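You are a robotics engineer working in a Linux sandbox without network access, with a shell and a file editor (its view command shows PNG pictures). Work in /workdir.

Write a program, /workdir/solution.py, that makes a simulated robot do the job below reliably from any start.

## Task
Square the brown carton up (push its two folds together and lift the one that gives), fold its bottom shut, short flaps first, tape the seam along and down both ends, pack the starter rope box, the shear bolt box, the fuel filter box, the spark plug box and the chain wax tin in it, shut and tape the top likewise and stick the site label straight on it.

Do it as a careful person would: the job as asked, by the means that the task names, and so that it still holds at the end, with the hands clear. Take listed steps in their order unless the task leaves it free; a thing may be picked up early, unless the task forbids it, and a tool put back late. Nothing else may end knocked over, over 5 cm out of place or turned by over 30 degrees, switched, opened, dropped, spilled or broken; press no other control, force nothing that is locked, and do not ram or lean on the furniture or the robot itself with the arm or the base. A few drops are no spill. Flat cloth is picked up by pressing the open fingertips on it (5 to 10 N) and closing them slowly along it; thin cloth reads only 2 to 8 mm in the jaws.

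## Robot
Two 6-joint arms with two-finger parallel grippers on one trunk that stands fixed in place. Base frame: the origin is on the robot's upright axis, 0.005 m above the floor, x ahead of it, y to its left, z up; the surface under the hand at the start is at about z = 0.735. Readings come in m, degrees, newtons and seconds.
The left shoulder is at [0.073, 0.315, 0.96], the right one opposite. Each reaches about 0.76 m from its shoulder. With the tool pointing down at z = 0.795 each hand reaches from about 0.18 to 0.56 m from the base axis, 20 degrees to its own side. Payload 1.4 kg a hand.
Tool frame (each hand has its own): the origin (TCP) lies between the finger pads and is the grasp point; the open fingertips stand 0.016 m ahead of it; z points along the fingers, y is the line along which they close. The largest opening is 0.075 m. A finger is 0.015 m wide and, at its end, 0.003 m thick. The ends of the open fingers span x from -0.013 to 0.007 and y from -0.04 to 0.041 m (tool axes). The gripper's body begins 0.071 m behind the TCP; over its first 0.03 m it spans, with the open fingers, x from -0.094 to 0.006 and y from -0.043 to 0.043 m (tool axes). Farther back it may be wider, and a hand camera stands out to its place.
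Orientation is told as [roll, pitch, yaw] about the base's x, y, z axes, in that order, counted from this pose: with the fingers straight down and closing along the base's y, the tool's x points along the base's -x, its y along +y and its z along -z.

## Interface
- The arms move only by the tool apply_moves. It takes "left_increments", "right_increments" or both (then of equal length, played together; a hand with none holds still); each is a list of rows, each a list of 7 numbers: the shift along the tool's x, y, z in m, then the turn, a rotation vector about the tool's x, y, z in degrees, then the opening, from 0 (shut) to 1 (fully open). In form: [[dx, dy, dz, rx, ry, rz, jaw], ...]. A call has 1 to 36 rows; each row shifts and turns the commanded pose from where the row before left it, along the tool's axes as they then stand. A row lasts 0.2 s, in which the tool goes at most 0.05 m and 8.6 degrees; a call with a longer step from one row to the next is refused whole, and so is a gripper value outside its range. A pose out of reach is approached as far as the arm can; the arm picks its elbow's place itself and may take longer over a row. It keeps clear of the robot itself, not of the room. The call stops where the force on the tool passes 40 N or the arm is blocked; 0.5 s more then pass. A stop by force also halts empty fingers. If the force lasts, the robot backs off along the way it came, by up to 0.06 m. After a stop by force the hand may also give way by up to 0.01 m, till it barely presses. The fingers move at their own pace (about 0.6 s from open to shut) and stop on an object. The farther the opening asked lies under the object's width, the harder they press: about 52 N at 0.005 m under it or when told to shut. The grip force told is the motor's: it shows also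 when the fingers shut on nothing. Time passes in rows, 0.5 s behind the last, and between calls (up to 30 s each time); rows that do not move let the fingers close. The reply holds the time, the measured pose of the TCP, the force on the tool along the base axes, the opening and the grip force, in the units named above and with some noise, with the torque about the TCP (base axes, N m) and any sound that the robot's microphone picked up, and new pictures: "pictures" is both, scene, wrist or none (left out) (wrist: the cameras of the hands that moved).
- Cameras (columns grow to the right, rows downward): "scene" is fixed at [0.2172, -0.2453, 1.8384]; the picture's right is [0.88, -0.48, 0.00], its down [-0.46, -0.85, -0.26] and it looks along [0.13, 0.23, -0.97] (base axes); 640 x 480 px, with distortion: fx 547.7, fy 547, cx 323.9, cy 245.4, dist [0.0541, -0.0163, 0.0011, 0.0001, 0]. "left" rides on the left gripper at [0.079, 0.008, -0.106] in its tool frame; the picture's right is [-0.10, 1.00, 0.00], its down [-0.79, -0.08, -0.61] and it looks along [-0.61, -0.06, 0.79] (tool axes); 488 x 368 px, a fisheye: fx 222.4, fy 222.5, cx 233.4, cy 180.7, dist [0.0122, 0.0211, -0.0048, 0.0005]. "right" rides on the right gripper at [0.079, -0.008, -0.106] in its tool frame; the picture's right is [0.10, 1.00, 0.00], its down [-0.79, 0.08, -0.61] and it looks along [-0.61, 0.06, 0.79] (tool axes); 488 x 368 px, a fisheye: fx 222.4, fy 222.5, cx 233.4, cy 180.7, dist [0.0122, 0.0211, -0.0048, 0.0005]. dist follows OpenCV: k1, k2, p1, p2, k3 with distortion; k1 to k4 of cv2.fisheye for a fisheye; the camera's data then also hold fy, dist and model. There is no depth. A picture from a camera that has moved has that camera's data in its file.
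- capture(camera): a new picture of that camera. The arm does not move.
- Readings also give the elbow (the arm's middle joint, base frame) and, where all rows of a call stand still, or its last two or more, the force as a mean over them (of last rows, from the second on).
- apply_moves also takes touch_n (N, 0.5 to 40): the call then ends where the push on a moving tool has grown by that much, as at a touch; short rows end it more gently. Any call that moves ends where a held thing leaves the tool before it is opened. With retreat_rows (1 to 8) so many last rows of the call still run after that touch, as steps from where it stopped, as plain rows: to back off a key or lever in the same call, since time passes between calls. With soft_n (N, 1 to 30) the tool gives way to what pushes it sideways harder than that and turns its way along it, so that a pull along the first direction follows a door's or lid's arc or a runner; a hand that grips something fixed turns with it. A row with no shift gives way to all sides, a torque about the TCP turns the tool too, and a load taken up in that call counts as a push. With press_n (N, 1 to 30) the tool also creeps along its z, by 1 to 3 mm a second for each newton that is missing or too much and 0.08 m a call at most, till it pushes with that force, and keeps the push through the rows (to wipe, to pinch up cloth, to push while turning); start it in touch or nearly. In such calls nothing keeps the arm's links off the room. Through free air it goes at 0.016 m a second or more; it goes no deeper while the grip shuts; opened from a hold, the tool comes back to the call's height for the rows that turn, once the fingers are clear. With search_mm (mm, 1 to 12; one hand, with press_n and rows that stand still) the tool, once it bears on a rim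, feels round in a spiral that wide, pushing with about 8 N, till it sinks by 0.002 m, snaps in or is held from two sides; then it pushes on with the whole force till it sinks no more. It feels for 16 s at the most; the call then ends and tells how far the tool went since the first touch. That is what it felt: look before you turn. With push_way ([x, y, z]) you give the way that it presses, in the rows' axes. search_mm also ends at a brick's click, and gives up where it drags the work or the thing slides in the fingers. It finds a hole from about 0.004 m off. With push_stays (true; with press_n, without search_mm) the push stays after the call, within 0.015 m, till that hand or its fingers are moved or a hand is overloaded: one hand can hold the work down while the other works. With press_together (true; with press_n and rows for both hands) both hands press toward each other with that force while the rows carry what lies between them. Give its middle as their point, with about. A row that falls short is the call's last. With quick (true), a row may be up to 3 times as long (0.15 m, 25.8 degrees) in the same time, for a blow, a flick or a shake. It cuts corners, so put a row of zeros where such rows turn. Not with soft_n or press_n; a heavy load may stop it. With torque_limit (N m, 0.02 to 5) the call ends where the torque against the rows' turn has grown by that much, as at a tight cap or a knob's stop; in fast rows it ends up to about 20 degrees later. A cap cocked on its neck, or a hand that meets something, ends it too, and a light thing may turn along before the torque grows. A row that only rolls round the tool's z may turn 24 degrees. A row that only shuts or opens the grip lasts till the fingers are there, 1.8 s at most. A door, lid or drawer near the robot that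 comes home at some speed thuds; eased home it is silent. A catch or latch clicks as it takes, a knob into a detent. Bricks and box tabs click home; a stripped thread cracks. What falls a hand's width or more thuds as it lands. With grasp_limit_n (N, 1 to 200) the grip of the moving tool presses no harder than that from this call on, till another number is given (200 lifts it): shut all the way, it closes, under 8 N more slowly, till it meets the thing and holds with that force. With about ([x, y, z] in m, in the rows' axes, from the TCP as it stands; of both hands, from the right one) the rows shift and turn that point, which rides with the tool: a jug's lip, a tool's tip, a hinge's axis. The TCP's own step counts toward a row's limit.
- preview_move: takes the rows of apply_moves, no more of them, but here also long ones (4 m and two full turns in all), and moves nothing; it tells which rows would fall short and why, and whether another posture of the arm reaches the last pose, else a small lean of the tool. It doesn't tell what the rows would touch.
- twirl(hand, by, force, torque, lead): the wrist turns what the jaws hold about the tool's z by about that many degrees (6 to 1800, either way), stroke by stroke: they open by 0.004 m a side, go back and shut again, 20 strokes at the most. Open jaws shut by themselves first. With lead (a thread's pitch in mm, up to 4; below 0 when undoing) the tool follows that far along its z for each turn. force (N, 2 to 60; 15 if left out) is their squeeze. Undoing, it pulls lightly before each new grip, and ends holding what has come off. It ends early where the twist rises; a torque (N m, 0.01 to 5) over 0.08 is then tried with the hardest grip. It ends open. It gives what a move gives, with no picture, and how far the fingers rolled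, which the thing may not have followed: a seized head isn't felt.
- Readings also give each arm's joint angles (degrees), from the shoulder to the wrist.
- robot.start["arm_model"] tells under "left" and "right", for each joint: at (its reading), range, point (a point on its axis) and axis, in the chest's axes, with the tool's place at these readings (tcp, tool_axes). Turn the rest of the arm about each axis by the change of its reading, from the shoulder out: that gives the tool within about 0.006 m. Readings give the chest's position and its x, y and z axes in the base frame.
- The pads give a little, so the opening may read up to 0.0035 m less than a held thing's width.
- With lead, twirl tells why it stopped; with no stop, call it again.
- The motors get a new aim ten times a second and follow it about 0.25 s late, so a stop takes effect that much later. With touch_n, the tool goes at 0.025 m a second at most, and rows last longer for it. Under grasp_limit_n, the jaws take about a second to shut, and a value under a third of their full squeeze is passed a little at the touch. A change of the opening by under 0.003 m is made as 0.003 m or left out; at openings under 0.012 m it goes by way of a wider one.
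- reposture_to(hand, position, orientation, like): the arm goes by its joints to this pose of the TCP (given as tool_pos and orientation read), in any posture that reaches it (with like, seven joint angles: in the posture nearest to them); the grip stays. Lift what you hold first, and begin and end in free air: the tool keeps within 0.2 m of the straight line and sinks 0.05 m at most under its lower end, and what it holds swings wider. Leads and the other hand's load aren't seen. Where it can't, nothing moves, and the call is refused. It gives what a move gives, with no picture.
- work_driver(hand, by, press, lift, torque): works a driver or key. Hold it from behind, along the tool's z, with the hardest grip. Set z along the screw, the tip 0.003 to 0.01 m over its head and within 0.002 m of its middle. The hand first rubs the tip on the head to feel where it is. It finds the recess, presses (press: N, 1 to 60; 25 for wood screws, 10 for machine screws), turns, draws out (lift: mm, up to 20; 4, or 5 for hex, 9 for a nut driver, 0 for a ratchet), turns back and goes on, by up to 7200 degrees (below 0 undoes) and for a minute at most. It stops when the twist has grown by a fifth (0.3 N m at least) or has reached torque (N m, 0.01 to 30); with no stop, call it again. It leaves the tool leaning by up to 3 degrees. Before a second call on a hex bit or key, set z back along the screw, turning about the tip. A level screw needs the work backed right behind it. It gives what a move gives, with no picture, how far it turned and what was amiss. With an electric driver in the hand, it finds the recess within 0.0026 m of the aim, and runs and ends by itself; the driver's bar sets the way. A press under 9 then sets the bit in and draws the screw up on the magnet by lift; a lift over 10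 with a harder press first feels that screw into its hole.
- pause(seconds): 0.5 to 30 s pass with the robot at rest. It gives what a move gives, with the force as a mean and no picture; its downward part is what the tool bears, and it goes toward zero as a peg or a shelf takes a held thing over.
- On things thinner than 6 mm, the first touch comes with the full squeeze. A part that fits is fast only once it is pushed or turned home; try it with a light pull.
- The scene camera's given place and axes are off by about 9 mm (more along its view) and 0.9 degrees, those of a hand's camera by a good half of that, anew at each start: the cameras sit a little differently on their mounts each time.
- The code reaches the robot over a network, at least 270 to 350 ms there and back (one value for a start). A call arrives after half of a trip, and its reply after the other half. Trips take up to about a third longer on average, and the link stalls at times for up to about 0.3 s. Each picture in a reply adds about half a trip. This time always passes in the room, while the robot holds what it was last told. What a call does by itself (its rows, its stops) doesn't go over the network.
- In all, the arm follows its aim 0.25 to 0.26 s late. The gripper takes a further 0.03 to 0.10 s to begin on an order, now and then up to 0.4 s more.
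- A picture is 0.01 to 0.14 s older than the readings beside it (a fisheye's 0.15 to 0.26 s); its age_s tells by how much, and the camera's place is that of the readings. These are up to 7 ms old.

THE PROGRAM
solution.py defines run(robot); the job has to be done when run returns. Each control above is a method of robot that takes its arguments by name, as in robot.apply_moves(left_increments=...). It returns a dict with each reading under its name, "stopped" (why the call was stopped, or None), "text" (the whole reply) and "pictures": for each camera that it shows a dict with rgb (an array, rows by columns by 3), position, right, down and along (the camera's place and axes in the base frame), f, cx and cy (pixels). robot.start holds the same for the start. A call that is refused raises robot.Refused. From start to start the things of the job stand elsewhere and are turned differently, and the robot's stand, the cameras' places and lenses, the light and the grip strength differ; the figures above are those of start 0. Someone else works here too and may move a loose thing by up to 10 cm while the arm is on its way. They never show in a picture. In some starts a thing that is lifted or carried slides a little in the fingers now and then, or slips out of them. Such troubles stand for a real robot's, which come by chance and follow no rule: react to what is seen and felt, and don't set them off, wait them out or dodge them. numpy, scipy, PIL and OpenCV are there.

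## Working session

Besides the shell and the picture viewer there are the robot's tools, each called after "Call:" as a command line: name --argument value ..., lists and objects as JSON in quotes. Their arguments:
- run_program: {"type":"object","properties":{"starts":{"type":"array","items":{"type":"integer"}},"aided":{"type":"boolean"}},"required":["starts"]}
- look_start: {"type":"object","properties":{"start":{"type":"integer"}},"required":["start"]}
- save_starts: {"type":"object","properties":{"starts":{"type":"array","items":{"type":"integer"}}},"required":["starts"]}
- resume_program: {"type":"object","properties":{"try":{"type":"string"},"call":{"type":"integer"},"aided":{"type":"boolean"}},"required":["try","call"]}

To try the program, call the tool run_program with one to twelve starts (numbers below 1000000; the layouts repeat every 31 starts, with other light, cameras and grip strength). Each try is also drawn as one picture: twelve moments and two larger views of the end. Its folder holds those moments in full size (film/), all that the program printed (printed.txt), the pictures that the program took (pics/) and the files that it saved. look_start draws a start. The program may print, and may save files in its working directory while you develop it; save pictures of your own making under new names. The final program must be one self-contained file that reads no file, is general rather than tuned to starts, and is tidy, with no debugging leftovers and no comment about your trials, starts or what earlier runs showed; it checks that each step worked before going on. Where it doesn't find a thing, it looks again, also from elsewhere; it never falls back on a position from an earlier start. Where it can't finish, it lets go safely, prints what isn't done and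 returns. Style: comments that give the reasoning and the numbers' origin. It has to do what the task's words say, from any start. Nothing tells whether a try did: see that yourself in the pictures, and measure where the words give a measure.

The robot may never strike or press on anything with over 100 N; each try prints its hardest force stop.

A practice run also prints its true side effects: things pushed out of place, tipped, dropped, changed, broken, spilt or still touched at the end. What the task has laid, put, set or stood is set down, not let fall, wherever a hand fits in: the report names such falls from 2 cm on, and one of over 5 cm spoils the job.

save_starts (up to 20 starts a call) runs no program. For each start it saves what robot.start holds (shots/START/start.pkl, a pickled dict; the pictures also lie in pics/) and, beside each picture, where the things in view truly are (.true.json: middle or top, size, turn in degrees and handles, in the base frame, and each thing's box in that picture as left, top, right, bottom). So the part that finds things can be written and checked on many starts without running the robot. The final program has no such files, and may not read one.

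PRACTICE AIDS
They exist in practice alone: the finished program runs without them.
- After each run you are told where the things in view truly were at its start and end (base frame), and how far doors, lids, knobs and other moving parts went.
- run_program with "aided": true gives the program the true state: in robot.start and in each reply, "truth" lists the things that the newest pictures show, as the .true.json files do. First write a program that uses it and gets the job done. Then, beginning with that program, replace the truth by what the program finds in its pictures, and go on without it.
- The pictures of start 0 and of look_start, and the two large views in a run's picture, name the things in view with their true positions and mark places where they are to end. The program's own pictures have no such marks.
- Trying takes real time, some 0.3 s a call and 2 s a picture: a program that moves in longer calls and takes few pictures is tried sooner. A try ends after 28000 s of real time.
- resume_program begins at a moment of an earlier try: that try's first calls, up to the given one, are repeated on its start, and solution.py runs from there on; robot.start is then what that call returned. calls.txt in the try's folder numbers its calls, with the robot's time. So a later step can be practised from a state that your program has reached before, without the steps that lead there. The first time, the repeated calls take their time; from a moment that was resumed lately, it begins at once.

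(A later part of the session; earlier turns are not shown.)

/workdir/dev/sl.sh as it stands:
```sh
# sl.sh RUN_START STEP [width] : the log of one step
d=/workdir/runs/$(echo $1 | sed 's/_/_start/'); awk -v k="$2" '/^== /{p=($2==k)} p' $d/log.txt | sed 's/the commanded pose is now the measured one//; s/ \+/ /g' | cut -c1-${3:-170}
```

Call:
run_program --starts '[77,80,81,82,83,86,87,88,71,99,106,92]' --aided true

```text
start 77: the program ran to its end; ended at 1174 s after 359 calls; force stops 0; side effects: none; picture: runs/141_start77/film.png
truly, at the start (base frame, m): starter rope box middle [0.311, 0.406, 0.758], turned -1.0 degrees; brown carton inside top [0.399, 0.006, 0.825], turned -90.0 degrees; shear bolt box middle [0.491, 0.366, 0.761], turned -61.0 degrees; fuel filter box middle [0.382, 0.215, 0.765], turned -123.0 degrees; spark plug box middle [0.28, 0.161, 0.759], turned -91.0 degrees; chain wax tin middle [0.332, -0.509, 0.764], turned 132.0 degrees; site label middle [0.55, 0.22, 0.821], turned -90.0 degrees; brown carton back bottom flap middle [0.355, -0.144, 0.757], turned to 0.0 degrees (shut 90.0, open 0.0); brown carton front bottom flap middle [0.355, 0.006, 0.748], turned to 0.0 degrees (shut 90.0, open 0.0); brown carton back wall middle [0.443, -0.144, 0.757], turned to 178.0 degrees (shut 90.0, open 0.0); brown carton left bottom flap middle [0.359, 0.041, 0.754], turned to 0.0 degrees (shut 90.0, open 0.0); brown carton left wall middle [0.444, 0.041, 0.754], turned to 2.0 degrees (shut 90.0, open 0.0); brown carton back top flap middle [0.532, -0.145, 0.757], turned to 0.0 degrees (shut 90.0, open 0.0); label feeder middle [0.576, 0.22, 0.784], turned -90.0 degrees; brown carton front top flap middle [0.533, 0.005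, 0.748], turned to 0.0 degrees (shut 90.0, open 0.0); brown carton left top flap middle [0.529, 0.04, 0.754], turned to 0.0 degrees (shut 90.0, open 0.0)
truly, at the end (base frame, m): brown carton middle [0.429, 0.024, 0.799], turned 15.0 degrees; site label middle [0.472, -0.013, 0.851], turned -76.0 degrees; red tape gun middle [0.465, -0.364, 0.775], turned 6.0 degrees
truly, parts that move: brown carton back bottom flap turns from 90 (shut) to 0 (open) degrees: 0 at the start, -6.7 to 90.5 on the way, 90 at the end; brown carton front bottom flap turns from 90 (shut) to 0 (open) degrees: 0 at the start, -1.5 to 90.5 on the way, 90 at the end; brown carton back wall turns from 90 (shut) to 0 (open) degrees: 178 at the start, 45 to 178 on the way, 87.7 at the end; brown carton left bottom flap turns from 90 (shut) to 0 (open) degrees: 0 at the start, 0 to 160.9 on the way, 89.7 at the end; brown carton left wall turns from 90 (shut) to 0 (open) degrees: 2 at the start, 2 to 135 on the way, 92.3 at the end; brown carton back top flap turns from 90 (shut) to 0 (open) degrees: 0 at the start, -0.1 to 90.5 on the way, 90.3 at the end; brown carton front top flap turns from 90 (shut) to 0 (open) degrees: 0 at the start, -1 to 90.4 on the way, 90.4 at the end; brown carton left top flap turns from 90 (shut) to 0 (open) degrees: 0 at the start, 0 to 158.7 on the way, 94.6 at the end
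Once more, since a move ended early (stopped in row 5 (left hand): the held thing left the tool; the commanded pose is now the measured one).
Once more, since the spark plug box is not where the hands expect it.
Once more, since a move ended early (stopped in row 5 (left hand): the held thing left the tool; the commanded pose is now the measured one).

start 80: the program ran to its end; ended at 1179 s after 348 calls; force stops 0; side effects: none; picture: runs/141_start80/film.png
truly, at the start (base frame, m): brown carton middle [0.49, -0.012, 0.744], turned -85.0 degrees; starter rope box middle [0.561, 0.432, 0.754], turned -79.0 degrees; brown carton inside top [0.445, -0.016, 0.821], turned -85.0 degrees; shear bolt box middle [0.567, 0.287, 0.757], turned -4.0 degrees; fuel filter box middle [0.536, 0.176, 0.761], turned -33.0 degrees; spark plug box middle [0.43, 0.26, 0.755], turned -112.0 degrees; chain wax tin middle [0.37, -0.476, 0.76], turned -65.0 degrees; site label middle [0.687, 0.193, 0.818], turned -103.0 degrees; brown carton back bottom flap middle [0.414, -0.169, 0.753], turned to 0.0 degrees (shut 90.0, open 0.0); brown carton front bottom flap middle [0.401, -0.02, 0.744], turned to 0.0 degrees (shut 90.0, open 0.0); brown carton left bottom flap middle [0.402, 0.016, 0.751], turned to 0.0 degrees (shut 90.0, open 0.0); brown carton back wall middle [0.502, -0.161, 0.753], turned to 178.0 degrees (shut 90.0, open 0.0); brown carton left wall middle [0.487, 0.023, 0.751], turned to 2.0 degrees (shut 90.0, open 0.0); brown carton back top flap middle [0.591, -0.154, 0.753], turned to 0.0 degrees (shut 90.0, open 0.0); brown carton front top flap middle [0.578, -0.005, 0.744], turned to 0.0 degrees (shut 90.0, open 0.0); brown carton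 left top flap middle [0.572, 0.03, 0.751], turned to 0.0 degrees (shut 90.0, open 0.0)
truly, at the end (base frame, m): brown carton middle [0.462, 0.003, 0.795], turned 8.0 degrees; site label middle [0.47, -0.041, 0.847], turned -83.0 degrees; red tape gun middle [0.57, -0.35, 0.771], turned -6.0 degrees
truly, parts that move: brown carton back bottom flap turns from 90 (shut) to 0 (open) degrees: 0 at the start, -5.2 to 90.5 on the way, 90 at the end; brown carton front bottom flap turns from 90 (shut) to 0 (open) degrees: 0 at the start, -1.5 to 90.5 on the way, 90 at the end; brown carton left bottom flap turns from 90 (shut) to 0 (open) degrees: 0 at the start, 0 to 159.6 on the way, 89.7 at the end; brown carton back wall turns from 90 (shut) to 0 (open) degrees: 178 at the start, 45 to 178 on the way, 88.2 at the end; brown carton left wall turns from 90 (shut) to 0 (open) degrees: 2 at the start, 2 to 135 on the way, 91.8 at the end; brown carton back top flap turns from 90 (shut) to 0 (open) degrees: 0 at the start, -2 to 90.5 on the way, 90.4 at the end; brown carton front top flap turns from 90 (shut) to 0 (open) degrees: 0 at the start, -1.3 to 90.5 on the way, 90.5 at the end; brown carton left top flap turns from 90 (shut) to 0 (open) degrees: 0 at the start, 0 to 157.3 on the way, 93.8 at the end

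start 81: the program ran to its end; ended at 1140 s after 331 calls; force stops 0; side effects: none; picture: runs/141_start81/film.png
truly, at the start (base frame, m): brown carton middle [0.451, -0.023, 0.741], turned -77.0 degrees; starter rope box middle [0.335, 0.308, 0.751], turned -179.0 degrees; brown carton inside top [0.407, -0.034, 0.817], turned -77.0 degrees; shear bolt box middle [0.319, 0.231, 0.754], turned -178.0 degrees; fuel filter box middle [0.379, 0.147, 0.758], turned 32.0 degrees; spark plug box middle [0.408, 0.471, 0.752], turned -130.0 degrees; chain wax tin middle [0.397, -0.584, 0.756], turned -109.0 degrees; site label middle [0.523, 0.267, 0.814], turned -91.0 degrees; brown carton left bottom flap middle [0.36, -0.009, 0.747], turned to 0.0 degrees (shut 90.0, open 0.0); brown carton front bottom flap middle [0.364, -0.044, 0.741], turned to 0.0 degrees (shut 90.0, open 0.0); brown carton back bottom flap middle [0.399, -0.19, 0.75], turned to 0.0 degrees (shut 90.0, open 0.0); brown carton left wall middle [0.443, 0.011, 0.747], turned to 2.0 degrees (shut 90.0, open 0.0); brown carton back wall middle [0.485, -0.169, 0.75], turned to 178.0 degrees (shut 90.0, open 0.0); label feeder middle [0.549, 0.266, 0.776], turned -91.0 degrees; brown carton left top flap middle [0.525, 0.03, 0.747], turned to 0.0 degrees (shut 90.0, open 0.0); brown carton front top flap middle [0.537, -0.003, 0.741], turned to 0.0 degrees (shut 90.0, open 0.0)
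truly, at the end (base frame, m): brown carton middle [0.422, 0.038, 0.791], turned 15.0 degrees; site label middle [0.47, 0.002, 0.844], turned -76.0 degrees; red tape gun middle [0.451, -0.373, 0.768], turned -6.0 degrees
truly, parts that move: brown carton left bottom flap turns from 90 (shut) to 0 (open) degrees: 0 at the start, 0 to 165.2 on the way, 89.7 at the end; brown carton front bottom flap turns from 90 (shut) to 0 (open) degrees: 0 at the start, -1.5 to 90.8 on the way, 90 at the end; brown carton back bottom flap turns from 90 (shut) to 0 (open) degrees: 0 at the start, -7.6 to 90.8 on the way, 90 at the end; brown carton left wall turns from 90 (shut) to 0 (open) degrees: 2 at the start, 2 to 135 on the way, 90.7 at the end; brown carton back wall turns from 90 (shut) to 0 (open) degrees: 178 at the start, 45 to 178 on the way, 89.3 at the end; brown carton left top flap turns from 90 (shut) to 0 (open) degrees: 0 at the start, -1.4 to 157.2 on the way, 93.9 at the end; brown carton front top flap turns from 90 (shut) to 0 (open) degrees: 0 at the start, 0 to 90.7 on the way, 90.6 at the end; brown carton back top flap turns from 90 (shut) to 0 (open) degrees: 0 at the start, -1.5 to 90.6 on the way, 90.5 at the end

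start 82: the program ran to its end; ended at 1233 s after 357 calls; force stops 0; side effects: none; picture: runs/141_start82/film.png
truly, at the start (base frame, m): brown carton middle [0.407, -0.016, 0.747], turned -91.0 degrees; starter rope box middle [0.445, 0.27, 0.757], turned 92.0 degrees; brown carton inside top [0.363, -0.015, 0.824], turned -91.0 degrees; shear bolt box middle [0.314, 0.344, 0.76], turned -160.0 degrees; fuel filter box middle [0.381, 0.162, 0.764], turned -12.0 degrees; spark plug box middle [0.392, 0.389, 0.758], turned 100.0 degrees; chain wax tin middle [0.289, -0.526, 0.763], turned -5.0 degrees; site label middle [0.517, 0.196, 0.82], turned -91.0 degrees; brown carton back bottom flap middle [0.315, -0.164, 0.756], turned to 0.0 degrees (shut 90.0, open 0.0); brown carton back wall middle [0.404, -0.166, 0.756], turned to 178.0 degrees (shut 90.0, open 0.0); brown carton front bottom flap middle [0.319, -0.014, 0.747], turned to 0.0 degrees (shut 90.0, open 0.0); brown carton left bottom flap middle [0.323, 0.021, 0.753], turned to 0.0 degrees (shut 90.0, open 0.0); brown carton left wall middle [0.408, 0.019, 0.753], turned to 2.0 degrees (shut 90.0, open 0.0); label feeder middle [0.543, 0.196, 0.783], turned -91.0 degrees; brown carton back top flap middle [0.493, -0.168, 0.756], turned to 0.0 degrees (shut 90.0, open 0.0); brown carton front top flap middle [0.496, -0.018, 0.747], turned to 0.0 degrees (shut 90.0, open 0.0)
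truly, at the end (base frame, m): brown carton middle [0.412, 0.05, 0.798], turned 21.0 degrees; site label middle [0.461, 0.02, 0.85], turned -70.0 degrees; red tape gun middle [0.417, -0.382, 0.774], turned 8.0 degrees
truly, parts that move: brown carton back bottom flap turns from 90 (shut) to 0 (open) degrees: 0 at the start, -6.6 to 90.6 on the way, 90 at the end; brown carton back wall turns from 90 (shut) to 0 (open) degrees: 178 at the start, 45 to 178 on the way, 88.9 at the end; brown carton front bottom flap turns from 90 (shut) to 0 (open) degrees: 0 at the start, -1.5 to 90.7 on the way, 90 at the end; brown carton left bottom flap turns from 90 (shut) to 0 (open) degrees: 0 at the start, 0 to 160.6 on the way, 89.7 at the end; brown carton left wall turns from 90 (shut) to 0 (open) degrees: 2 at the start, 2 to 135 on the way, 91.1 at the end; brown carton back top flap turns from 90 (shut) to 0 (open) degrees: 0 at the start, -0.6 to 90.6 on the way, 90.4 at the end; brown carton front top flap turns from 90 (shut) to 0 (open) degrees: 0 at the start, 0 to 90.6 on the way, 90.6 at the end; brown carton left top flap turns from 90 (shut) to 0 (open) degrees: 0 at the start, -0.9 to 159.5 on the way, 95 at the end
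Once more, since a move ended early (stopped in row 6 (right hand): the held thing left the tool; the commanded pose is now the measured one).

start 83: the program ran to its end; ended at 1190 s after 350 calls; force stops 0; side effects: none; picture: runs/141_start83/film.png
truly, at the start (base frame, m): brown carton middle [0.414, 0.099, 0.744], turned -87.0 degrees; starter rope box middle [0.269, 0.406, 0.754], turned 83.0 degrees; brown carton inside top [0.369, 0.097, 0.821], turned -87.0 degrees; shear bolt box middle [0.507, 0.437, 0.757], turned -169.0 degrees; fuel filter box middle [0.357, 0.497, 0.761], turned -39.0 degrees; spark plug box middle [0.328, 0.258, 0.755], turned 148.0 degrees; chain wax tin middle [0.352, -0.437, 0.76], turned 63.0 degrees; site label middle [0.508, 0.319, 0.818], turned -87.0 degrees; red tape gun middle [0.456, -0.268, 0.771], turned 9.0 degrees; label feeder middle [0.534, 0.321, 0.78], turned -87.0 degrees; brown carton left bottom flap middle [0.327, 0.13, 0.751], turned to 0.0 degrees (shut 90.0, open 0.0); brown carton left wall middle [0.412, 0.134, 0.751], turned to 2.0 degrees (shut 90.0, open 0.0); brown carton right bottom flap middle [0.339, -0.09, 0.747], turned to -0.0 degrees (shut 90.0, open 0.0); brown carton front bottom flap middle [0.325, 0.095, 0.744], turned to 0.0 degrees (shut 90.0, open 0.0); brown carton right wall middle [0.423, -0.086, 0.747], turned to 2.0 degrees (shut 90.0, open 0.0); brown carton back bottom flap middle [0.333, -0.055, 0.753], turned to 0.0 degrees (shut 90.0, open 0.0)
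truly, at the end (base frame, m): brown carton middle [0.42, 0.028, 0.795], turned 20.0 degrees; site label middle [0.454, -0.009, 0.847], turned -69.0 degrees; label feeder middle [0.533, 0.321, 0.78], turned -87.0 degrees
truly, parts that move: brown carton left bottom flap turns from 90 (shut) to 0 (open) degrees: 0 at the start, 0 to 157 on the way, 89.7 at the end; brown carton left wall turns from 90 (shut) to 0 (open) degrees: 2 at the start, 2 to 135 on the way, 89.4 at the end; brown carton right bottom flap turns from 90 (shut) to 0 (open) degrees: -0 at the start, -0 to 160.9 on the way, 92.7 at the end; brown carton front bottom flap turns from 90 (shut) to 0 (open) degrees: 0 at the start, -1.5 to 90.6 on the way, 90 at the end; brown carton right wall turns from 90 (shut) to 0 (open) degrees: 2 at the start, 2 to 135 on the way, 89.4 at the end; brown carton back bottom flap turns from 90 (shut) to 0 (open) degrees: 0 at the start, -7.6 to 90.7 on the way, 90 at the end; brown carton left top flap turns from 90 (shut) to 0 (open) degrees: 0 at the start, 0 to 152.9 on the way, 92.9 at the end; brown carton front top flap turns from 90 (shut) to 0 (open) degrees: 0 at the start, -1.5 to 90.5 on the way, 90.5 at the end
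Once more, since the spark plug box is not where the hands expect it.
Once more, since the tape has not run from end to end in one piece.

start 86: the program ran to its end; ended at 1208 s after 356 calls; force stops 0; side effects: none; picture: runs/141_start86/film.png
truly, at the start (base frame, m): starter rope box middle [0.526, 0.468, 0.761], turned 4.0 degrees; brown carton inside top [0.492, 0.072, 0.827], turned -80.0 degrees; shear bolt box middle [0.417, 0.456, 0.764], turned -79.0 degrees; fuel filter box middle [0.527, 0.23, 0.768], turned 7.0 degrees; spark plug box middle [0.387, 0.22, 0.762], turned -153.0 degrees; chain wax tin middle [0.555, -0.491, 0.766], turned 137.0 degrees; site label middle [0.601, 0.31, 0.824], turned -80.0 degrees; brown carton left bottom flap middle [0.446, 0.099, 0.757], turned to 0.0 degrees (shut 90.0, open 0.0); brown carton back bottom flap middle [0.474, -0.083, 0.76], turned to 0.0 degrees (shut 90.0, open 0.0); brown carton front bottom flap middle [0.448, 0.064, 0.751], turned to 0.0 degrees (shut 90.0, open 0.0); brown carton left wall middle [0.529, 0.114, 0.757], turned to 2.0 degrees (shut 90.0, open 0.0); brown carton back wall middle [0.562, -0.068, 0.76], turned to 178.0 degrees (shut 90.0, open 0.0); label feeder middle [0.627, 0.314, 0.786], turned -80.0 degrees; brown carton left top flap middle [0.613, 0.129, 0.757], turned to 0.0 degrees (shut 90.0, open 0.0); brown carton front top flap middle [0.623, 0.095, 0.751], turned to 0.0 degrees (shut 90.0, open 0.0); brown carton back top flap middle [0.649, -0.052, 0.76], turned to 0.0 degrees (shut 90.0, open 0.0)
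truly, at the end (base frame, m): brown carton middle [0.481, 0.004, 0.801], turned 14.0 degrees; site label middle [0.489, -0.045, 0.854], turned -76.0 degrees
truly, parts that move: brown carton left bottom flap turns from 90 (shut) to 0 (open) degrees: 0 at the start, 0 to 160 on the way, 89.7 at the end; brown carton back bottom flap turns from 90 (shut) to 0 (open) degrees: 0 at the start, -7.2 to 90.6 on the way, 90 at the end; brown carton front bottom flap turns from 90 (shut) to 0 (open) degrees: 0 at the start, -1.5 to 90.8 on the way, 90 at the end; brown carton left wall turns from 90 (shut) to 0 (open) degrees: 2 at the start, 2 to 135 on the way, 90.8 at the end; brown carton back wall turns from 90 (shut) to 0 (open) degrees: 178 at the start, 45 to 178 on the way, 89.2 at the end; brown carton left top flap turns from 90 (shut) to 0 (open) degrees: 0 at the start, 0 to 152.3 on the way, 92.8 at the end; brown carton front top flap turns from 90 (shut) to 0 (open) degrees: 0 at the start, -0.4 to 90.6 on the way, 90.5 at the end; brown carton back top flap turns from 90 (shut) to 0 (open) degrees: 0 at the start, -0.6 to 90.5 on the way, 90.4 at the end

start 87: the program ran to its end; ended at 1157 s after 350 calls; force stops 0; side effects: none; picture: runs/141_start87/film.png
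truly, at the start (base frame, m): brown carton middle [0.511, 0.018, 0.737], turned -93.0 degrees; starter rope box middle [0.446, 0.269, 0.747], turned 147.0 degrees; brown carton inside top [0.466, 0.02, 0.813], turned -93.0 degrees; shear bolt box middle [0.385, 0.442, 0.75], turned -2.0 degrees; fuel filter box middle [0.579, 0.41, 0.754], turned 22.0 degrees; spark plug box middle [0.352, 0.252, 0.748], turned 114.0 degrees; chain wax tin middle [0.389, -0.487, 0.752], turned -16.0 degrees; site label middle [0.603, 0.276, 0.81], turned -94.0 degrees; brown carton back bottom flap middle [0.415, -0.127, 0.746], turned to 0.0 degrees (shut 90.0, open 0.0); brown carton front bottom flap middle [0.422, 0.022, 0.737], turned to 0.0 degrees (shut 90.0, open 0.0); brown carton left bottom flap middle [0.428, 0.057, 0.743], turned to 0.0 degrees (shut 90.0, open 0.0); brown carton back wall middle [0.503, -0.132, 0.746], turned to 178.0 degrees (shut 90.0, open 0.0); brown carton left wall middle [0.512, 0.053, 0.743], turned to 2.0 degrees (shut 90.0, open 0.0); brown carton back top flap middle [0.592, -0.136, 0.746], turned to 0.0 degrees (shut 90.0, open 0.0); brown carton front top flap middle [0.599, 0.014, 0.737], turned to 0.0 degrees (shut 90.0, open 0.0); brown carton left top flap middle [0.597, 0.049, 0.743], turned to 0.0 degrees (shut 90.0, open 0.0)
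truly, at the end (base frame, m): brown carton middle [0.415, 0.052, 0.787], turned 21.0 degrees; site label middle [0.466, 0.022, 0.84], turned -70.0 degrees; red tape gun middle [0.503, -0.343, 0.764], turned 8.0 degrees
truly, parts that move: brown carton back bottom flap turns from 90 (shut) to 0 (open) degrees: 0 at the start, -6.2 to 90.6 on the way, 90 at the end; brown carton front bottom flap turns from 90 (shut) to 0 (open) degrees: 0 at the start, -1.5 to 90.5 on the way, 90 at the end; brown carton left bottom flap turns from 90 (shut) to 0 (open) degrees: 0 at the start, 0 to 162 on the way, 89.7 at the end; brown carton back wall turns from 90 (shut) to 0 (open) degrees: 178 at the start, 45 to 178 on the way, 88.4 at the end; brown carton left wall turns from 90 (shut) to 0 (open) degrees: 2 at the start, 2 to 135 on the way, 91.6 at the end; brown carton back top flap turns from 90 (shut) to 0 (open) degrees: 0 at the start, -1.2 to 90.6 on the way, 90.5 at the end; brown carton front top flap turns from 90 (shut) to 0 (open) degrees: 0 at the start, -0.3 to 90.5 on the way, 90.4 at the end; brown carton left top flap turns from 90 (shut) to 0 (open) degrees: 0 at the start, 0 to 163.8 on the way, 97.6 at the end
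Once more, since the grasp missed the spark plug box.
Once more, since the spark plug box is not where the hands expect it.

start 88: the program ran to its end; ended at 1550 s after 522 calls; force stops 0; side effects: sp rope was dropped, not set down; picture: runs/141_start88/film.png
truly, at the start (base frame, m): starter rope box middle [0.337, 0.183, 0.749], turned -147.0 degrees; brown carton inside top [0.456, -0.007, 0.815], turned -70.0 degrees; shear bolt box middle [0.427, 0.394, 0.752], turned 136.0 degrees; fuel filter box middle [0.286, 0.36, 0.756], turned -176.0 degrees; spark plug box middle [0.312, 0.065, 0.75], turned 103.0 degrees; chain wax tin middle [0.608, -0.568, 0.754], turned -179.0 degrees; site label middle [0.465, 0.257, 0.812], turned -105.0 degrees; brown carton left bottom flap middle [0.406, 0.012, 0.745], turned to 0.0 degrees (shut 90.0, open 0.0); brown carton front bottom flap middle [0.414, -0.022, 0.738], turned to 0.0 degrees (shut 90.0, open 0.0); brown carton back bottom flap middle [0.466, -0.163, 0.747], turned to 0.0 degrees (shut 90.0, open 0.0); label feeder middle [0.49, 0.25, 0.774], turned -105.0 degrees; brown carton left wall middle [0.485, 0.041, 0.745], turned to 2.0 degrees (shut 90.0, open 0.0); brown carton right bottom flap middle [0.482, -0.195, 0.741], turned to -0.0 degrees (shut 90.0, open 0.0); brown carton back wall middle [0.55, -0.132, 0.747], turned to 178.0 degrees (shut 90.0, open 0.0); brown carton right wall middle [0.562, -0.165, 0.741], turned to 2.0 degrees (shut 90.0, open 0.0); brown carton left top flap middle [0.565, 0.071, 0.745], turned to 0.0 degrees (shut 90.0, open 0.0)
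truly, at the end (base frame, m): brown carton middle [0.45, -0.192, 0.789], turned 180.0 degrees; brown carton inside top [0.45, -0.115, 0.744], turned 180.0 degrees; site label middle [0.465, 0.257, 0.812], turned -105.0 degrees; red tape gun middle [0.555, -0.374, 0.766], turned 1.0 degrees; brown carton front top flap middle [0.45, -0.154, 0.839], turned to 90.5 degrees (shut 90.0, open 0.0); label feeder middle [0.49, 0.25, 0.774], turned -105.0 degrees; brown carton front bottom flap middle [0.45, -0.154, 0.738], turned to 90.0 degrees (shut 90.0, open 0.0); brown carton left top flap middle [0.526, -0.115, 0.831], turned to 96.8 degrees (shut 90.0, open 0.0); brown carton right top flap middle [0.378, -0.116, 0.832], turned to 96.0 degrees (shut 90.0, open 0.0); brown carton left wall middle [0.564, -0.116, 0.789], turned to 91.3 degrees (shut 90.0, open 0.0); brown carton right wall middle [0.34, -0.115, 0.789], turned to 91.3 degrees (shut 90.0, open 0.0); brown carton back top flap middle [0.454, -0.077, 0.839], turned to 90.6 degrees (shut 90.0, open 0.0); brown carton back wall middle [0.454, -0.038, 0.789], turned to 88.7 degrees (shut 90.0, open 0.0)
truly, parts that move: brown carton left bottom flap turns from 90 (shut) to 0 (open) degrees: 0 at the start, 0 to 162.9 on the way, 89.7 at the end; brown carton front bottom flap turns from 90 (shut) to 0 (open) degrees: 0 at the start, -1.5 to 90.7 on the way, 90 at the end; brown carton back bottom flap turns from 90 (shut) to 0 (open) degrees: 0 at the start, -6.4 to 90.6 on the way, 90 at the end; brown carton left wall turns from 90 (shut) to 0 (open) degrees: 2 at the start, 2 to 135 on the way, 91.3 at the end; brown carton right bottom flap turns from 90 (shut) to 0 (open) degrees: -0 at the start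, -0 to 158.9 on the way, 89.7 at the end; brown carton back wall turns from 90 (shut) to 0 (open) degrees: 178 at the start, 45 to 178 on the way, 88.7 at the end; brown carton right wall turns from 90 (shut) to 0 (open) degrees: 2 at the start, 2 to 135 on the way, 91.3 at the end; brown carton left top flap turns from 90 (shut) to 0 (open) degrees: 0 at the start, 0 to 160.4 on the way, 96.8 at the end
The starter rope box was last held over the carton, and is not to be seen outside it.
Once more, since a move ended early (stopped in row 21 (left hand): the held thing left the tool; the commanded pose is now the measured one).
Once more, since the tape has not caught on the carton.
Once more, since there is no room to run the tape gun.
Once more, since the label is not where the hands expect it.
Once more, since the label is not where the hands expect it.
Once more, since the label is not where the hands expect it.
Once more, since the label is not where the hands expect it.
Once more, since the label is not where the hands expect it.
FAIL the label is not where the hands expect it

start 71: the program ran to its end; ended at 1302 s after 387 calls; force stops 0; side effects: none; picture: runs/141_start71/film.png
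truly, at the start (base frame, m): brown carton middle [0.425, -0.078, 0.739], turned -67.0 degrees; starter rope box middle [0.667, 0.333, 0.749], turned -86.0 degrees; brown carton inside top [0.384, -0.096, 0.816], turned -67.0 degrees; shear bolt box middle [0.435, 0.279, 0.752], turned -81.0 degrees; fuel filter box middle [0.534, 0.159, 0.756], turned 98.0 degrees; spark plug box middle [0.409, 0.148, 0.75], turned -103.0 degrees; chain wax tin middle [0.571, -0.555, 0.755], turned 37.0 degrees; site label middle [0.642, 0.148, 0.812], turned -95.0 degrees; brown carton front bottom flap middle [0.344, -0.113, 0.739], turned to 0.0 degrees (shut 90.0, open 0.0); brown carton back bottom flap middle [0.403, -0.251, 0.748], turned to 0.0 degrees (shut 90.0, open 0.0); brown carton left bottom flap middle [0.333, -0.079, 0.745], turned to 0.0 degrees (shut 90.0, open 0.0); brown carton back wall middle [0.484, -0.216, 0.748], turned to 178.0 degrees (shut 90.0, open 0.0); brown carton left wall middle [0.412, -0.046, 0.745], turned to 2.0 degrees (shut 90.0, open 0.0); brown carton front top flap middle [0.507, -0.043, 0.739], turned to 0.0 degrees (shut 90.0, open 0.0); brown carton left top flap middle [0.49, -0.012, 0.745], turned to 0.0 degrees (shut 90.0, open 0.0); brown carton back top flap middle [0.566, -0.181, 0.748], turned to 0.0 degrees (shut 90.0, open 0.0)
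truly, at the end (base frame, m): brown carton middle [0.414, 0.051, 0.79], turned 20.0 degrees; site label middle [0.446, 0.015, 0.842], turned -69.0 degrees; red tape gun middle [0.485, -0.386, 0.766], turned -13.0 degrees
truly, parts that move: brown carton front bottom flap turns from 90 (shut) to 0 (open) degrees: 0 at the start, -1.5 to 90.7 on the way, 90 at the end; brown carton back bottom flap turns from 90 (shut) to 0 (open) degrees: 0 at the start, -6.8 to 90.6 on the way, 90 at the end; brown carton left bottom flap turns from 90 (shut) to 0 (open) degrees: 0 at the start, 0 to 161.5 on the way, 89.7 at the end; brown carton back wall turns from 90 (shut) to 0 (open) degrees: 178 at the start, 45 to 178 on the way, 88.5 at the end; brown carton left wall turns from 90 (shut) to 0 (open) degrees: 2 at the start, 2 to 135 on the way, 91.5 at the end; brown carton front top flap turns from 90 (shut) to 0 (open) degrees: 0 at the start, -1.2 to 90.5 on the way, 90.4 at the end; brown carton left top flap turns from 90 (shut) to 0 (open) degrees: 0 at the start, 0 to 162.2 on the way, 96.6 at the end; brown carton back top flap turns from 90 (shut) to 0 (open) degrees: 0 at the start, -1.4 to 90.6 on the way, 90.5 at the end
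Once more, since the tape has not run from end to end in one piece.
Once more, since the grasp missed the shear bolt box.
Once more, since the shear bolt box is not where the hands expect it.

start 99: the program ran to its end; ended at 490 s after 134 calls; force stops 0; side effects: none; picture: runs/141_start99/film.png
truly, at the start (base frame, m): brown carton middle [0.339, -0.128, 0.75], turned -89.0 degrees; starter rope box middle [0.447, 0.28, 0.76], turned 78.0 degrees; brown carton inside top [0.294, -0.128, 0.827], turned -89.0 degrees; shear bolt box middle [0.419, 0.166, 0.763], turned -9.0 degrees; fuel filter box middle [0.389, 0.079, 0.767], turned -55.0 degrees; spark plug box middle [0.301, 0.1, 0.761], turned -90.0 degrees; chain wax tin middle [0.166, -0.647, 0.766], turned -74.0 degrees; site label middle [0.542, -0.002, 0.823], turned -105.0 degrees; brown carton back wall middle [0.341, -0.277, 0.759], turned to 178.0 degrees (shut 90.0, open 0.0); brown carton back top flap middle [0.429, -0.276, 0.759], turned to 0.0 degrees (shut 90.0, open 0.0); brown carton back bottom flap middle [0.252, -0.278, 0.759], turned to 0.0 degrees (shut 90.0, open 0.0); brown carton front top flap middle [0.428, -0.127, 0.75], turned to 0.0 degrees (shut 90.0, open 0.0); red tape gun middle [0.303, -0.524, 0.777], turned -7.0 degrees; brown carton front bottom flap middle [0.25, -0.129, 0.75], turned to 0.0 degrees (shut 90.0, open 0.0); brown carton left wall middle [0.339, -0.092, 0.757], turned to 2.0 degrees (shut 90.0, open 0.0); brown carton left top flap middle [0.423, -0.092, 0.757], turned to 0.0 degrees (shut 90.0, open 0.0)
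truly, at the end (base frame, m): brown carton middle [0.379, -0.083, 0.75], turned -81.0 degrees; starter rope box middle [0.447, 0.28, 0.76], turned 78.0 degrees; shear bolt box middle [0.419, 0.166, 0.763], turned -9.0 degrees; fuel filter box middle [0.387, 0.368, 0.767], turned 47.0 degrees; spark plug box middle [0.508, 0.369, 0.761], turned -26.0 degrees; chain wax tin middle [0.166, -0.647, 0.766], turned -74.0 degrees; site label middle [0.542, -0.002, 0.823], turned -105.0 degrees; brown carton back bottom flap middle [0.297, -0.135, 0.899], turned to -1.3 degrees (shut 90.0, open 0.0); brown carton left bottom flap middle [0.281, -0.004, 0.825], turned to -0.8 degrees (shut 90.0, open 0.0); brown carton right bottom flap middle [0.315, -0.226, 0.824], turned to 0.6 degrees (shut 90.0, open 0.0); brown carton back wall middle [0.385, -0.122, 0.899], turned to 105.2 degrees (shut 90.0, open 0.0); brown carton left wall middle [0.365, 0.008, 0.825], turned to 74.8 degrees (shut 90.0, open 0.0); brown carton right wall middle [0.399, -0.213, 0.824], turned to 74.8 degrees (shut 90.0, open 0.0); brown carton left top flap middle [0.449, 0.021, 0.825], turned to 0.3 degrees (shut 90.0, open 0.0); brown carton back top flap middle [0.473, -0.108, 0.899], turned to -0.6 degrees (shut 90.0, open 0.0); brown carton front bottom flap middle [0.292, -0.097, 0.75], turned to 0.7 degrees (shut 90.0, open 0.0)
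truly, parts that move: brown carton back wall turns from 90 (shut) to 0 (open) degrees: 178 at the start, 45 to 178 on the way, 105.2 at the end; brown carton back top flap turns from 90 (shut) to 0 (open) degrees: 0 at the start, -1.2 to 0 on the way, -0.6 at the end; brown carton back bottom flap turns from 90 (shut) to 0 (open) degrees: 0 at the start, -4.7 to 14.4 on the way, -1.3 at the end; brown carton front top flap turns from 90 (shut) to 0 (open) degrees: 0 at the start, 0 to 2.5 on the way, 2.5 at the end; brown carton front bottom flap turns from 90 (shut) to 0 (open) degrees: 0 at the start, 0 to 7.1 on the way, 0.7 at the end; brown carton left wall turns from 90 (shut) to 0 (open) degrees: 2 at the start, 2 to 135 on the way, 74.8 at the end; brown carton left top flap turns from 90 (shut) to 0 (open) degrees: 0 at the start, 0 to 1 on the way, 0.3 at the end; brown carton left bottom flap turns from 90 (shut) to 0 (open) degrees: 0 at the start, -0.8 to 0 on the way, -0.8 at the end
Once more, since there is no room to tip the carton.
Once more, since there is no room to tip the carton.
Once more, since the carton is nowhere to be seen.
Once more, since the carton is not where the hands expect it.
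Once more, since there is no room to tip the carton.
While tipping the carton, a move ended early (stopped in row 4 (right hand): the held thing left the tool; the commanded pose is now the measured one).
FAIL the carton did not tip over

start 106: the program ran to its end; ended at 1290 s after 384 calls; force stops 0; side effects: none; picture: runs/141_start106/film.png
truly, at the start (base frame, m): brown carton middle [0.48, -0.114, 0.732], turned -84.0 degrees; starter rope box middle [0.614, 0.073, 0.742], turned 46.0 degrees; brown carton inside top [0.436, -0.118, 0.809], turned -84.0 degrees; shear bolt box middle [0.616, 0.177, 0.745], turned -107.0 degrees; fuel filter box middle [0.731, 0.265, 0.749], turned 164.0 degrees; spark plug box middle [0.484, 0.085, 0.743], turned -55.0 degrees; chain wax tin middle [0.34, -0.551, 0.748], turned -76.0 degrees; site label middle [0.742, 0.076, 0.805], turned -78.0 degrees; brown carton back bottom flap middle [0.407, -0.272, 0.741], turned to 0.0 degrees (shut 90.0, open 0.0); brown carton front bottom flap middle [0.392, -0.123, 0.732], turned to 0.0 degrees (shut 90.0, open 0.0); brown carton left bottom flap middle [0.392, -0.088, 0.738], turned to 0.0 degrees (shut 90.0, open 0.0); brown carton back wall middle [0.495, -0.263, 0.741], turned to 178.0 degrees (shut 90.0, open 0.0); brown carton left wall middle [0.477, -0.079, 0.738], turned to 2.0 degrees (shut 90.0, open 0.0); brown carton back top flap middle [0.584, -0.254, 0.741], turned to 0.0 degrees (shut 90.0, open 0.0); brown carton front top flap middle [0.568, -0.105, 0.732], turned to 0.0 degrees (shut 90.0, open 0.0); brown carton left top flap middle [0.561, -0.07, 0.738], turned to 0.0 degrees (shut 90.0, open 0.0)
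truly, at the end (base frame, m): brown carton middle [0.502, -0.049, 0.783], turned 8.0 degrees; site label middle [0.512, -0.099, 0.835], turned -80.0 degrees; red tape gun middle [0.579, -0.52, 0.759], turned -19.0 degrees
truly, parts that move: brown carton back bottom flap turns from 90 (shut) to 0 (open) degrees: 0 at the start, -5.9 to 90.5 on the way, 90 at the end; brown carton front bottom flap turns from 90 (shut) to 0 (open) degrees: 0 at the start, -1.5 to 90.5 on the way, 90 at the end; brown carton left bottom flap turns from 90 (shut) to 0 (open) degrees: 0 at the start, 0 to 158 on the way, 89.7 at the end; brown carton back wall turns from 90 (shut) to 0 (open) degrees: 178 at the start, 45 to 178 on the way, 87.9 at the end; brown carton left wall turns from 90 (shut) to 0 (open) degrees: 2 at the start, 2 to 135 on the way, 92.1 at the end; brown carton back top flap turns from 90 (shut) to 0 (open) degrees: 0 at the start, -1.2 to 90.4 on the way, 90.3 at the end; brown carton front top flap turns from 90 (shut) to 0 (open) degrees: 0 at the start, -0.9 to 90.5 on the way, 90.4 at the end; brown carton left top flap turns from 90 (shut) to 0 (open) degrees: 0 at the start, 0 to 155.7 on the way, 92.6 at the end

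start 92: the program ran to its end; ended at 829 s after 298 calls; force stops 0; side effects: none; picture: runs/141_start92/film.png
truly, at the start (base frame, m): brown carton middle [0.489, 0.208, 0.738], turned -71.0 degrees; starter rope box middle [0.28, 0.57, 0.748], turned 121.0 degrees; brown carton inside top [0.447, 0.193, 0.815], turned -71.0 degrees; shear bolt box middle [0.253, 0.462, 0.751], turned -169.0 degrees; fuel filter box middle [0.361, 0.361, 0.755], turned 102.0 degrees; spark plug box middle [0.279, 0.34, 0.749], turned -83.0 degrees; chain wax tin middle [0.538, -0.328, 0.754], turned -2.0 degrees; site label middle [0.476, 0.44, 0.812], turned -60.0 degrees; brown carton back bottom flap middle [0.455, 0.037, 0.747], turned to 0.0 degrees (shut 90.0, open 0.0); label feeder middle [0.498, 0.453, 0.774], turned -60.0 degrees; brown carton right bottom flap middle [0.47, 0.006, 0.741], turned to -0.0 degrees (shut 90.0, open 0.0); brown carton front bottom flap middle [0.405, 0.179, 0.738], turned to 0.0 degrees (shut 90.0, open 0.0); brown carton left bottom flap middle [0.397, 0.213, 0.745], turned to 0.0 degrees (shut 90.0, open 0.0); brown carton left wall middle [0.477, 0.241, 0.745], turned to 2.0 degrees (shut 90.0, open 0.0); brown carton back wall middle [0.539, 0.067, 0.747], turned to 178.0 degrees (shut 90.0, open 0.0); brown carton right wall middle [0.55, 0.033, 0.741], turned to 2.0 degrees (shut 90.0, open 0.0)
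truly, at the end (base frame, m): brown carton middle [0.401, 0.033, 0.863], turned -163.0 degrees; starter rope box middle [0.28, 0.57, 0.748], turned 121.0 degrees; brown carton inside top [0.424, -0.04, 0.907], turned -163.0 degrees; fuel filter box middle [0.392, 0.549, 0.755], turned -109.0 degrees; chain wax tin middle [0.538, -0.328, 0.754], turned -2.0 degrees; site label middle [0.476, 0.44, 0.812], turned -60.0 degrees; brown carton front bottom flap middle [0.411, 0.004, 0.937], turned to 52.3 degrees (shut 90.0, open 0.0); brown carton back wall middle [0.444, -0.115, 0.863], turned to 91.6 degrees (shut 90.0, open 0.0); brown carton back bottom flap middle [0.435, -0.086, 0.937], turned to 52.6 degrees (shut 90.0, open 0.0); brown carton right bottom flap middle [0.352, -0.064, 0.904], turned to 98.8 degrees (shut 90.0, open 0.0); brown carton back top flap middle [0.444, -0.114, 0.774], turned to 0.4 degrees (shut 90.0, open 0.0); brown carton right wall middle [0.316, -0.074, 0.863], turned to 88.4 degrees (shut 90.0, open 0.0); red tape gun middle [0.659, -0.236, 0.765], turned -30.0 degrees; brown carton left bottom flap middle [0.493, -0.018, 0.906], turned to 95.3 degrees (shut 90.0, open 0.0); brown carton front top flap middle [0.402, 0.032, 0.774], turned to 2.0 degrees (shut 90.0, open 0.0); brown carton right top flap middle [0.316, -0.074, 0.778], turned to -0.0 degrees (shut 90.0, open 0.0)
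truly, parts that move: brown carton back bottom flap turns from 90 (shut) to 0 (open) degrees: 0 at the start, -10.7 to 90.7 on the way, 52.6 at the end; brown carton right bottom flap turns from 90 (shut) to 0 (open) degrees: -0 at the start, -0.1 to 165.3 on the way, 98.8 at the end; brown carton front bottom flap turns from 90 (shut) to 0 (open) degrees: 0 at the start, -1.5 to 90.4 on the way, 52.3 at the end; brown carton left bottom flap turns from 90 (shut) to 0 (open) degrees: 0 at the start, -0.3 to 159.8 on the way, 95.3 at the end; brown carton left wall turns from 90 (shut) to 0 (open) degrees: 2 at the start, 2 to 135 on the way, 88.4 at the end; brown carton back wall turns from 90 (shut) to 0 (open) degrees: 178 at the start, 45 to 178 on the way, 91.6 at the end; brown carton right wall turns from 90 (shut) to 0 (open) degrees: 2 at the start, 2 to 135 on the way, 88.4 at the end; brown carton left top flap turns from 90 (shut) to 0 (open) degrees: 0 at the start, 0 to 0 on the way, 0 at the end
Once more, since the carton does not stay square.
Once more, since the tape gun is not where the hands expect it.
Once more, since the tape gun is not where the hands expect it.
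Once more, since the tape gun is not where the hands expect it.
Once more, since the tape gun is not where the hands expect it.
Once more, since the tape gun is not where the hands expect it.
FAIL the tape gun is not where the hands expect it
```

```bash
cd /workdir; sh dev/sl.sh 141_92 5 150 | head -14; sh dev/sl.sh 141_88 17 150 | head -24; sh dev/sl.sh 141_99 2 170 | head -50
```

```text
== 5 tape the bottom #141 t=500 cpu=83
 fit #143 tape gun NO [ 0.654 -0.235] [-29] m0.00 0 d[0 0 0] 
 fit #143 tape gun NO [ 0.654 -0.235] [-29] m0.00 0 d[0 0 0] 
 fit #143 tape gun NO [ 0.635 -0.225] [-30] m0.00 0 d[-19 10 -1] 
 fit #147 tape gun [ 0.651 -0.236] [-28] m0.87 1130 d[-3 -1 1] 
 fit #149 tape gun NO [ 0.651 -0.236] [-28] m0.00 0 d[0 0 0] 
 fit #149 tape gun NO [ 0.651 -0.236] [-28] m0.00 0 d[0 0 0] 
 fit #149 tape gun NO [ 0.635 -0.225] [-30] m0.00 0 d[-16 11 -2] 
 fit #153 tape gun [ 0.651 -0.236] [-29] m0.90 1084 d[1 0 0] 
 fit #155 tape gun NO [ 0.651 -0.236] [-29] m0.00 0 d[0 0 0] 
 fit #155 tape gun NO [ 0.651 -0.236] [-29] m0.00 0 d[0 0 0] 
 fit #155 tape gun NO [ 0.635 -0.225] [-30] m0.00 0 d[-16 11 -1] 
 fit #159 tape gun [ 0.65 -0.236] [-29] m0.89 1121 d[-2 0 0] 
 fit #161 tape gun NO [ 0.65 -0.236] [-29] m0.00 0 d[0 0 0] 
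== 17 lay the label on #353 t=1171 cpu=108
 spot [ 0.447 -0.114] -1 0.01078 here
 fit #355 label [0.461 0.258] [-15] m0.90 222 d[-1 1 0] 
 fit #357 label NO [0.458 0.259] [-15] m0.93 87 d[-3 1 0] 
 fit #357 label NO [0.458 0.259] [-15] m0.93 87 d[-3 1 0] 
 fit #357 label NO [0.458 0.259] [-15] m0.93 87 d[-3 1 0] 
 fit #361 label [0.461 0.257] [-15] m0.90 219 d[ 0 -1 0] 
 fit #363 label NO [0.458 0.259] [-15] m0.93 87 d[-3 2 1] 
 fit #363 label NO [0.458 0.259] [-15] m0.93 87 d[-3 2 1] 
 fit #363 label NO [0.458 0.259] [-15] m0.93 87 d[-3 2 1] 
 fit #367 label [0.462 0.257] [-15] m0.90 219 d[1 0 0] 
 fit #369 label NO [0.457 0.259] [-15] m0.94 93 d[-4 2 1] 
 fit #369 label NO [0.457 0.259] [-15] m0.94 93 d[-4 2 1] 
 fit #369 label NO [0.457 0.259] [-15] m0.94 93 d[-4 2 1] 
 fit #373 label [0.463 0.257] [-15] m0.90 218 d[1 0 0] 
 fit #375 label NO [0.458 0.259] [-14] m0.94 93 d[-5 3 1] 
 fit #375 label NO [0.458 0.259] [-14] m0.94 93 d[-5 3 1] 
 fit #375 label NO [0.458 0.259] [-14] m0.94 93 d[-5 3 1] 
 fit #379 label [0.461 0.257] [-15] m0.90 220 d[-2 1 0] 
 FAILED #379 the label is not where the hands expect it
 spot [ 0.447 -0.114] -1 0.01078 here
 fit #383 label [0.462 0.257] [-15] m0.87 220 d[1 0 0] 
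 fit #385 label NO [0.458 0.259] [-15] m0.94 94 d[-4 2 1] 
 fit #385 label NO [0.458 0.259] [-15] m0.94 94 d[-4 2 1] 
== 2 stand it on end #57 t=188 cpu=36
 fit #59 carton [ 0.343 -0.171] [-83 85 2 0 1 -1] m0.82 967 d[-1 0 1] lw=87 brown=[0.351, -0.167] -84
 fit #61 carton [ 0.36 -0.173] [-84 82 2 0 1 -1] m0.64 986 d[-20 27 6] lw=85 brown=[0.366, -0.164] -85
 FAILED #61 there is no room to tip the carton
 fit #65 carton [ 0.358 -0.172] [-85 83 2 0 1 -1] m0.81 944 d[-2 1 -1] lw=85 brown=[0.366, -0.164] -85
 fit #67 carton [ 0.352 -0.147] [-91 86 2 0 3 -1] m0.70 970 d[-8 28 17] lw=87 brown=[0.359, -0.144] -91
 FAILED #67 there is no room to tip the carton
 tip [ 0.3 -0.15] -96 ['right'] 0.008372
 fit #72 carton [ 0.352 -0.145] [-91 87 0 0 3 -1] m0.91 1270 d[0 3 0] lw=87 brown=[0.359, -0.144] -91
 > astride #73 t=286 |l e[-2 0 1] 0d F[1 0 1] g75 |r e[-2 -1 -1] 1d F[-2 0 -1] g75 lw=87 brown=[0.359, -0.144] -91
 > pinched #75 t=291 |l e[-2 0 1] 0d F[1 0 0] g75 |r e[5 3 6] 1d F[-1 -1 0] g30 bbf=-4 lw=85 brown=[0.37, -0.142] -93
 became 0.2047 0.3763
 fit #79 carton NO [ 0.335 -0.128] [-100 85 -4 0 3 -1] m0.21 1418 d[-18 17 -9] lw=77 brown=[0.26, -0.124] -92
 fit #79 carton NO [ 0.244 -0.389] [ 4 63 0 0 3 0] m0.38 882 d[-108 -244 95] lw=77 brown=[0.26, -0.124] -92
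 fit #83 carton NO [ 0.383 -0.141] [-88 82 -3 5 2 0] m0.18 1660 d[31 4 3] lw=77 brown=[0.26, -0.124] -92
 fit #83 carton NO [ 0.226 -0.382] [-1 60 0 0 3 0] m0.45 817 d[-127 -237 91] lw=77 brown=[0.26, -0.124] -92
 fit #85 carton NO [ 0.274 -0.15 ] [-89 86 -1 0 5 -1] m0.26 1373 d[-78 -6 2] lw=77 brown=[0.26, -0.124] -92
 fit #85 carton NO [ 0.332 -0.73 ] [-17 50 0 0 2 -1] m0.43 188 d[ -20 -585 74] lw=77 brown=[0.26, -0.124] -92
 fit #101 carton NO [ 0.324 -0.162] [-69 80 0 0 3 -1] m0.17 2154 d[-28 -17 22] brown=[0.261, -0.124] -92
 fit #101 carton NO [ 0.286 -0.146] [-1 60 0 0 0 -1] m0.30 1873 d[-66 -2 90] brown=[0.261, -0.124] -92
 FAILED #101 the carton is nowhere to be seen
 tip [ 0.3 -0.125] -96 ['right'] 0.008717
 fit #106 carton NO [ 0.357 -0.139] [-68 94 0 0 3 -1] m0.26 1175 d[ 5 6 23] bbf=14 fbf=7 lw=103 brown=[0.26, -0.125] -91
 fit #106 carton NO [ 0.357 -0.139] [-68 94 0 0 3 -1] m0.26 1175 d[ 5 6 23] bbf=14 fbf=7 lw=103 brown=[0.26, -0.125] -91
 fit #106 carton NO [0.428 0.324] [-169 26 0 0 3 -1] m0.46 448 d[ 76 469 -77] bbf=14 fbf=7 lw=103 brown=[0.26, -0.125] -91
 fit #110 carton [ 0.294 -0.115] [-89 87 0 0 2 -1] m0.73 1236 d[-59 30 2] lw=87 brown=[0.302, -0.112] -89
 FAILED #110 the carton is not where the hands expect it
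 fit #114 carton [ 0.293 -0.115] [-89 87 0 0 2 -1] m0.70 929 d[-1 0 0] lw=87 brown=[0.302, -0.112] -89
 fit #116 carton [ 0.352 -0.11 ] [-78 78 0 0 3 -1] m0.75 922 d[-8 40 -6] lw=80 brown=[0.356, -0.097] -78
 FAILED #116 there is no room to tip the carton
 tip [ 0.3 -0.1] -96 ['right'] 0.01112
 fit #121 carton [ 0.35 -0.11] [-79 79 -1 0 2 -3] m0.76 1280 d[-2 0 -1] lw=80 brown=[0.356, -0.097] -78
 > astride #122 t=465 |l e[-4 0 0] 1d F[ 2 -1 0] g75 |r e[-2 -2 -3] 1d F[-2 -1 -1] g74 lw=80 brown=[0.356, -0.097] -78
 > pinched #124 t=470 |l e[-4 0 0] 1d F[1 0 0] g75 |r e[5 4 6] 1d F[-2 0 0] g18 bbf=-2 lw=74 brown=[0.378, -0.083] -83
 !! #125 {'stopped': 'stopped in row 4 (right hand): the held thing left the tool; '} |l e[-4 0 1] 1d F[0 0 0] g75 |r e[ 6 -1 16] 2d F[-2 0 2] g7
 FAILED #127 a move ended early (stopped in row 4 (right hand): the held thing left the tool; )
 became 0.3399 0.895
 fit #131 carton [ 0.374 -0.103] [-81 74 -2 0 3 -2] m0.89 1870 d[24 7 -2] lw=74 brown=[0.379, -0.083] -81
 FAILED #131 the carton did not tip over
tip_over:2074 <- stand_up:2643 <- persist:1509 <- run:2790
 > fail #134 t=490 |l e[ 1 -1 4] 1d F[1 0 0] g75 |r e[0 0 0] 0d F[-1 1 -2] g36 lw=74 brown=[0.379, -0.083] -81
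```

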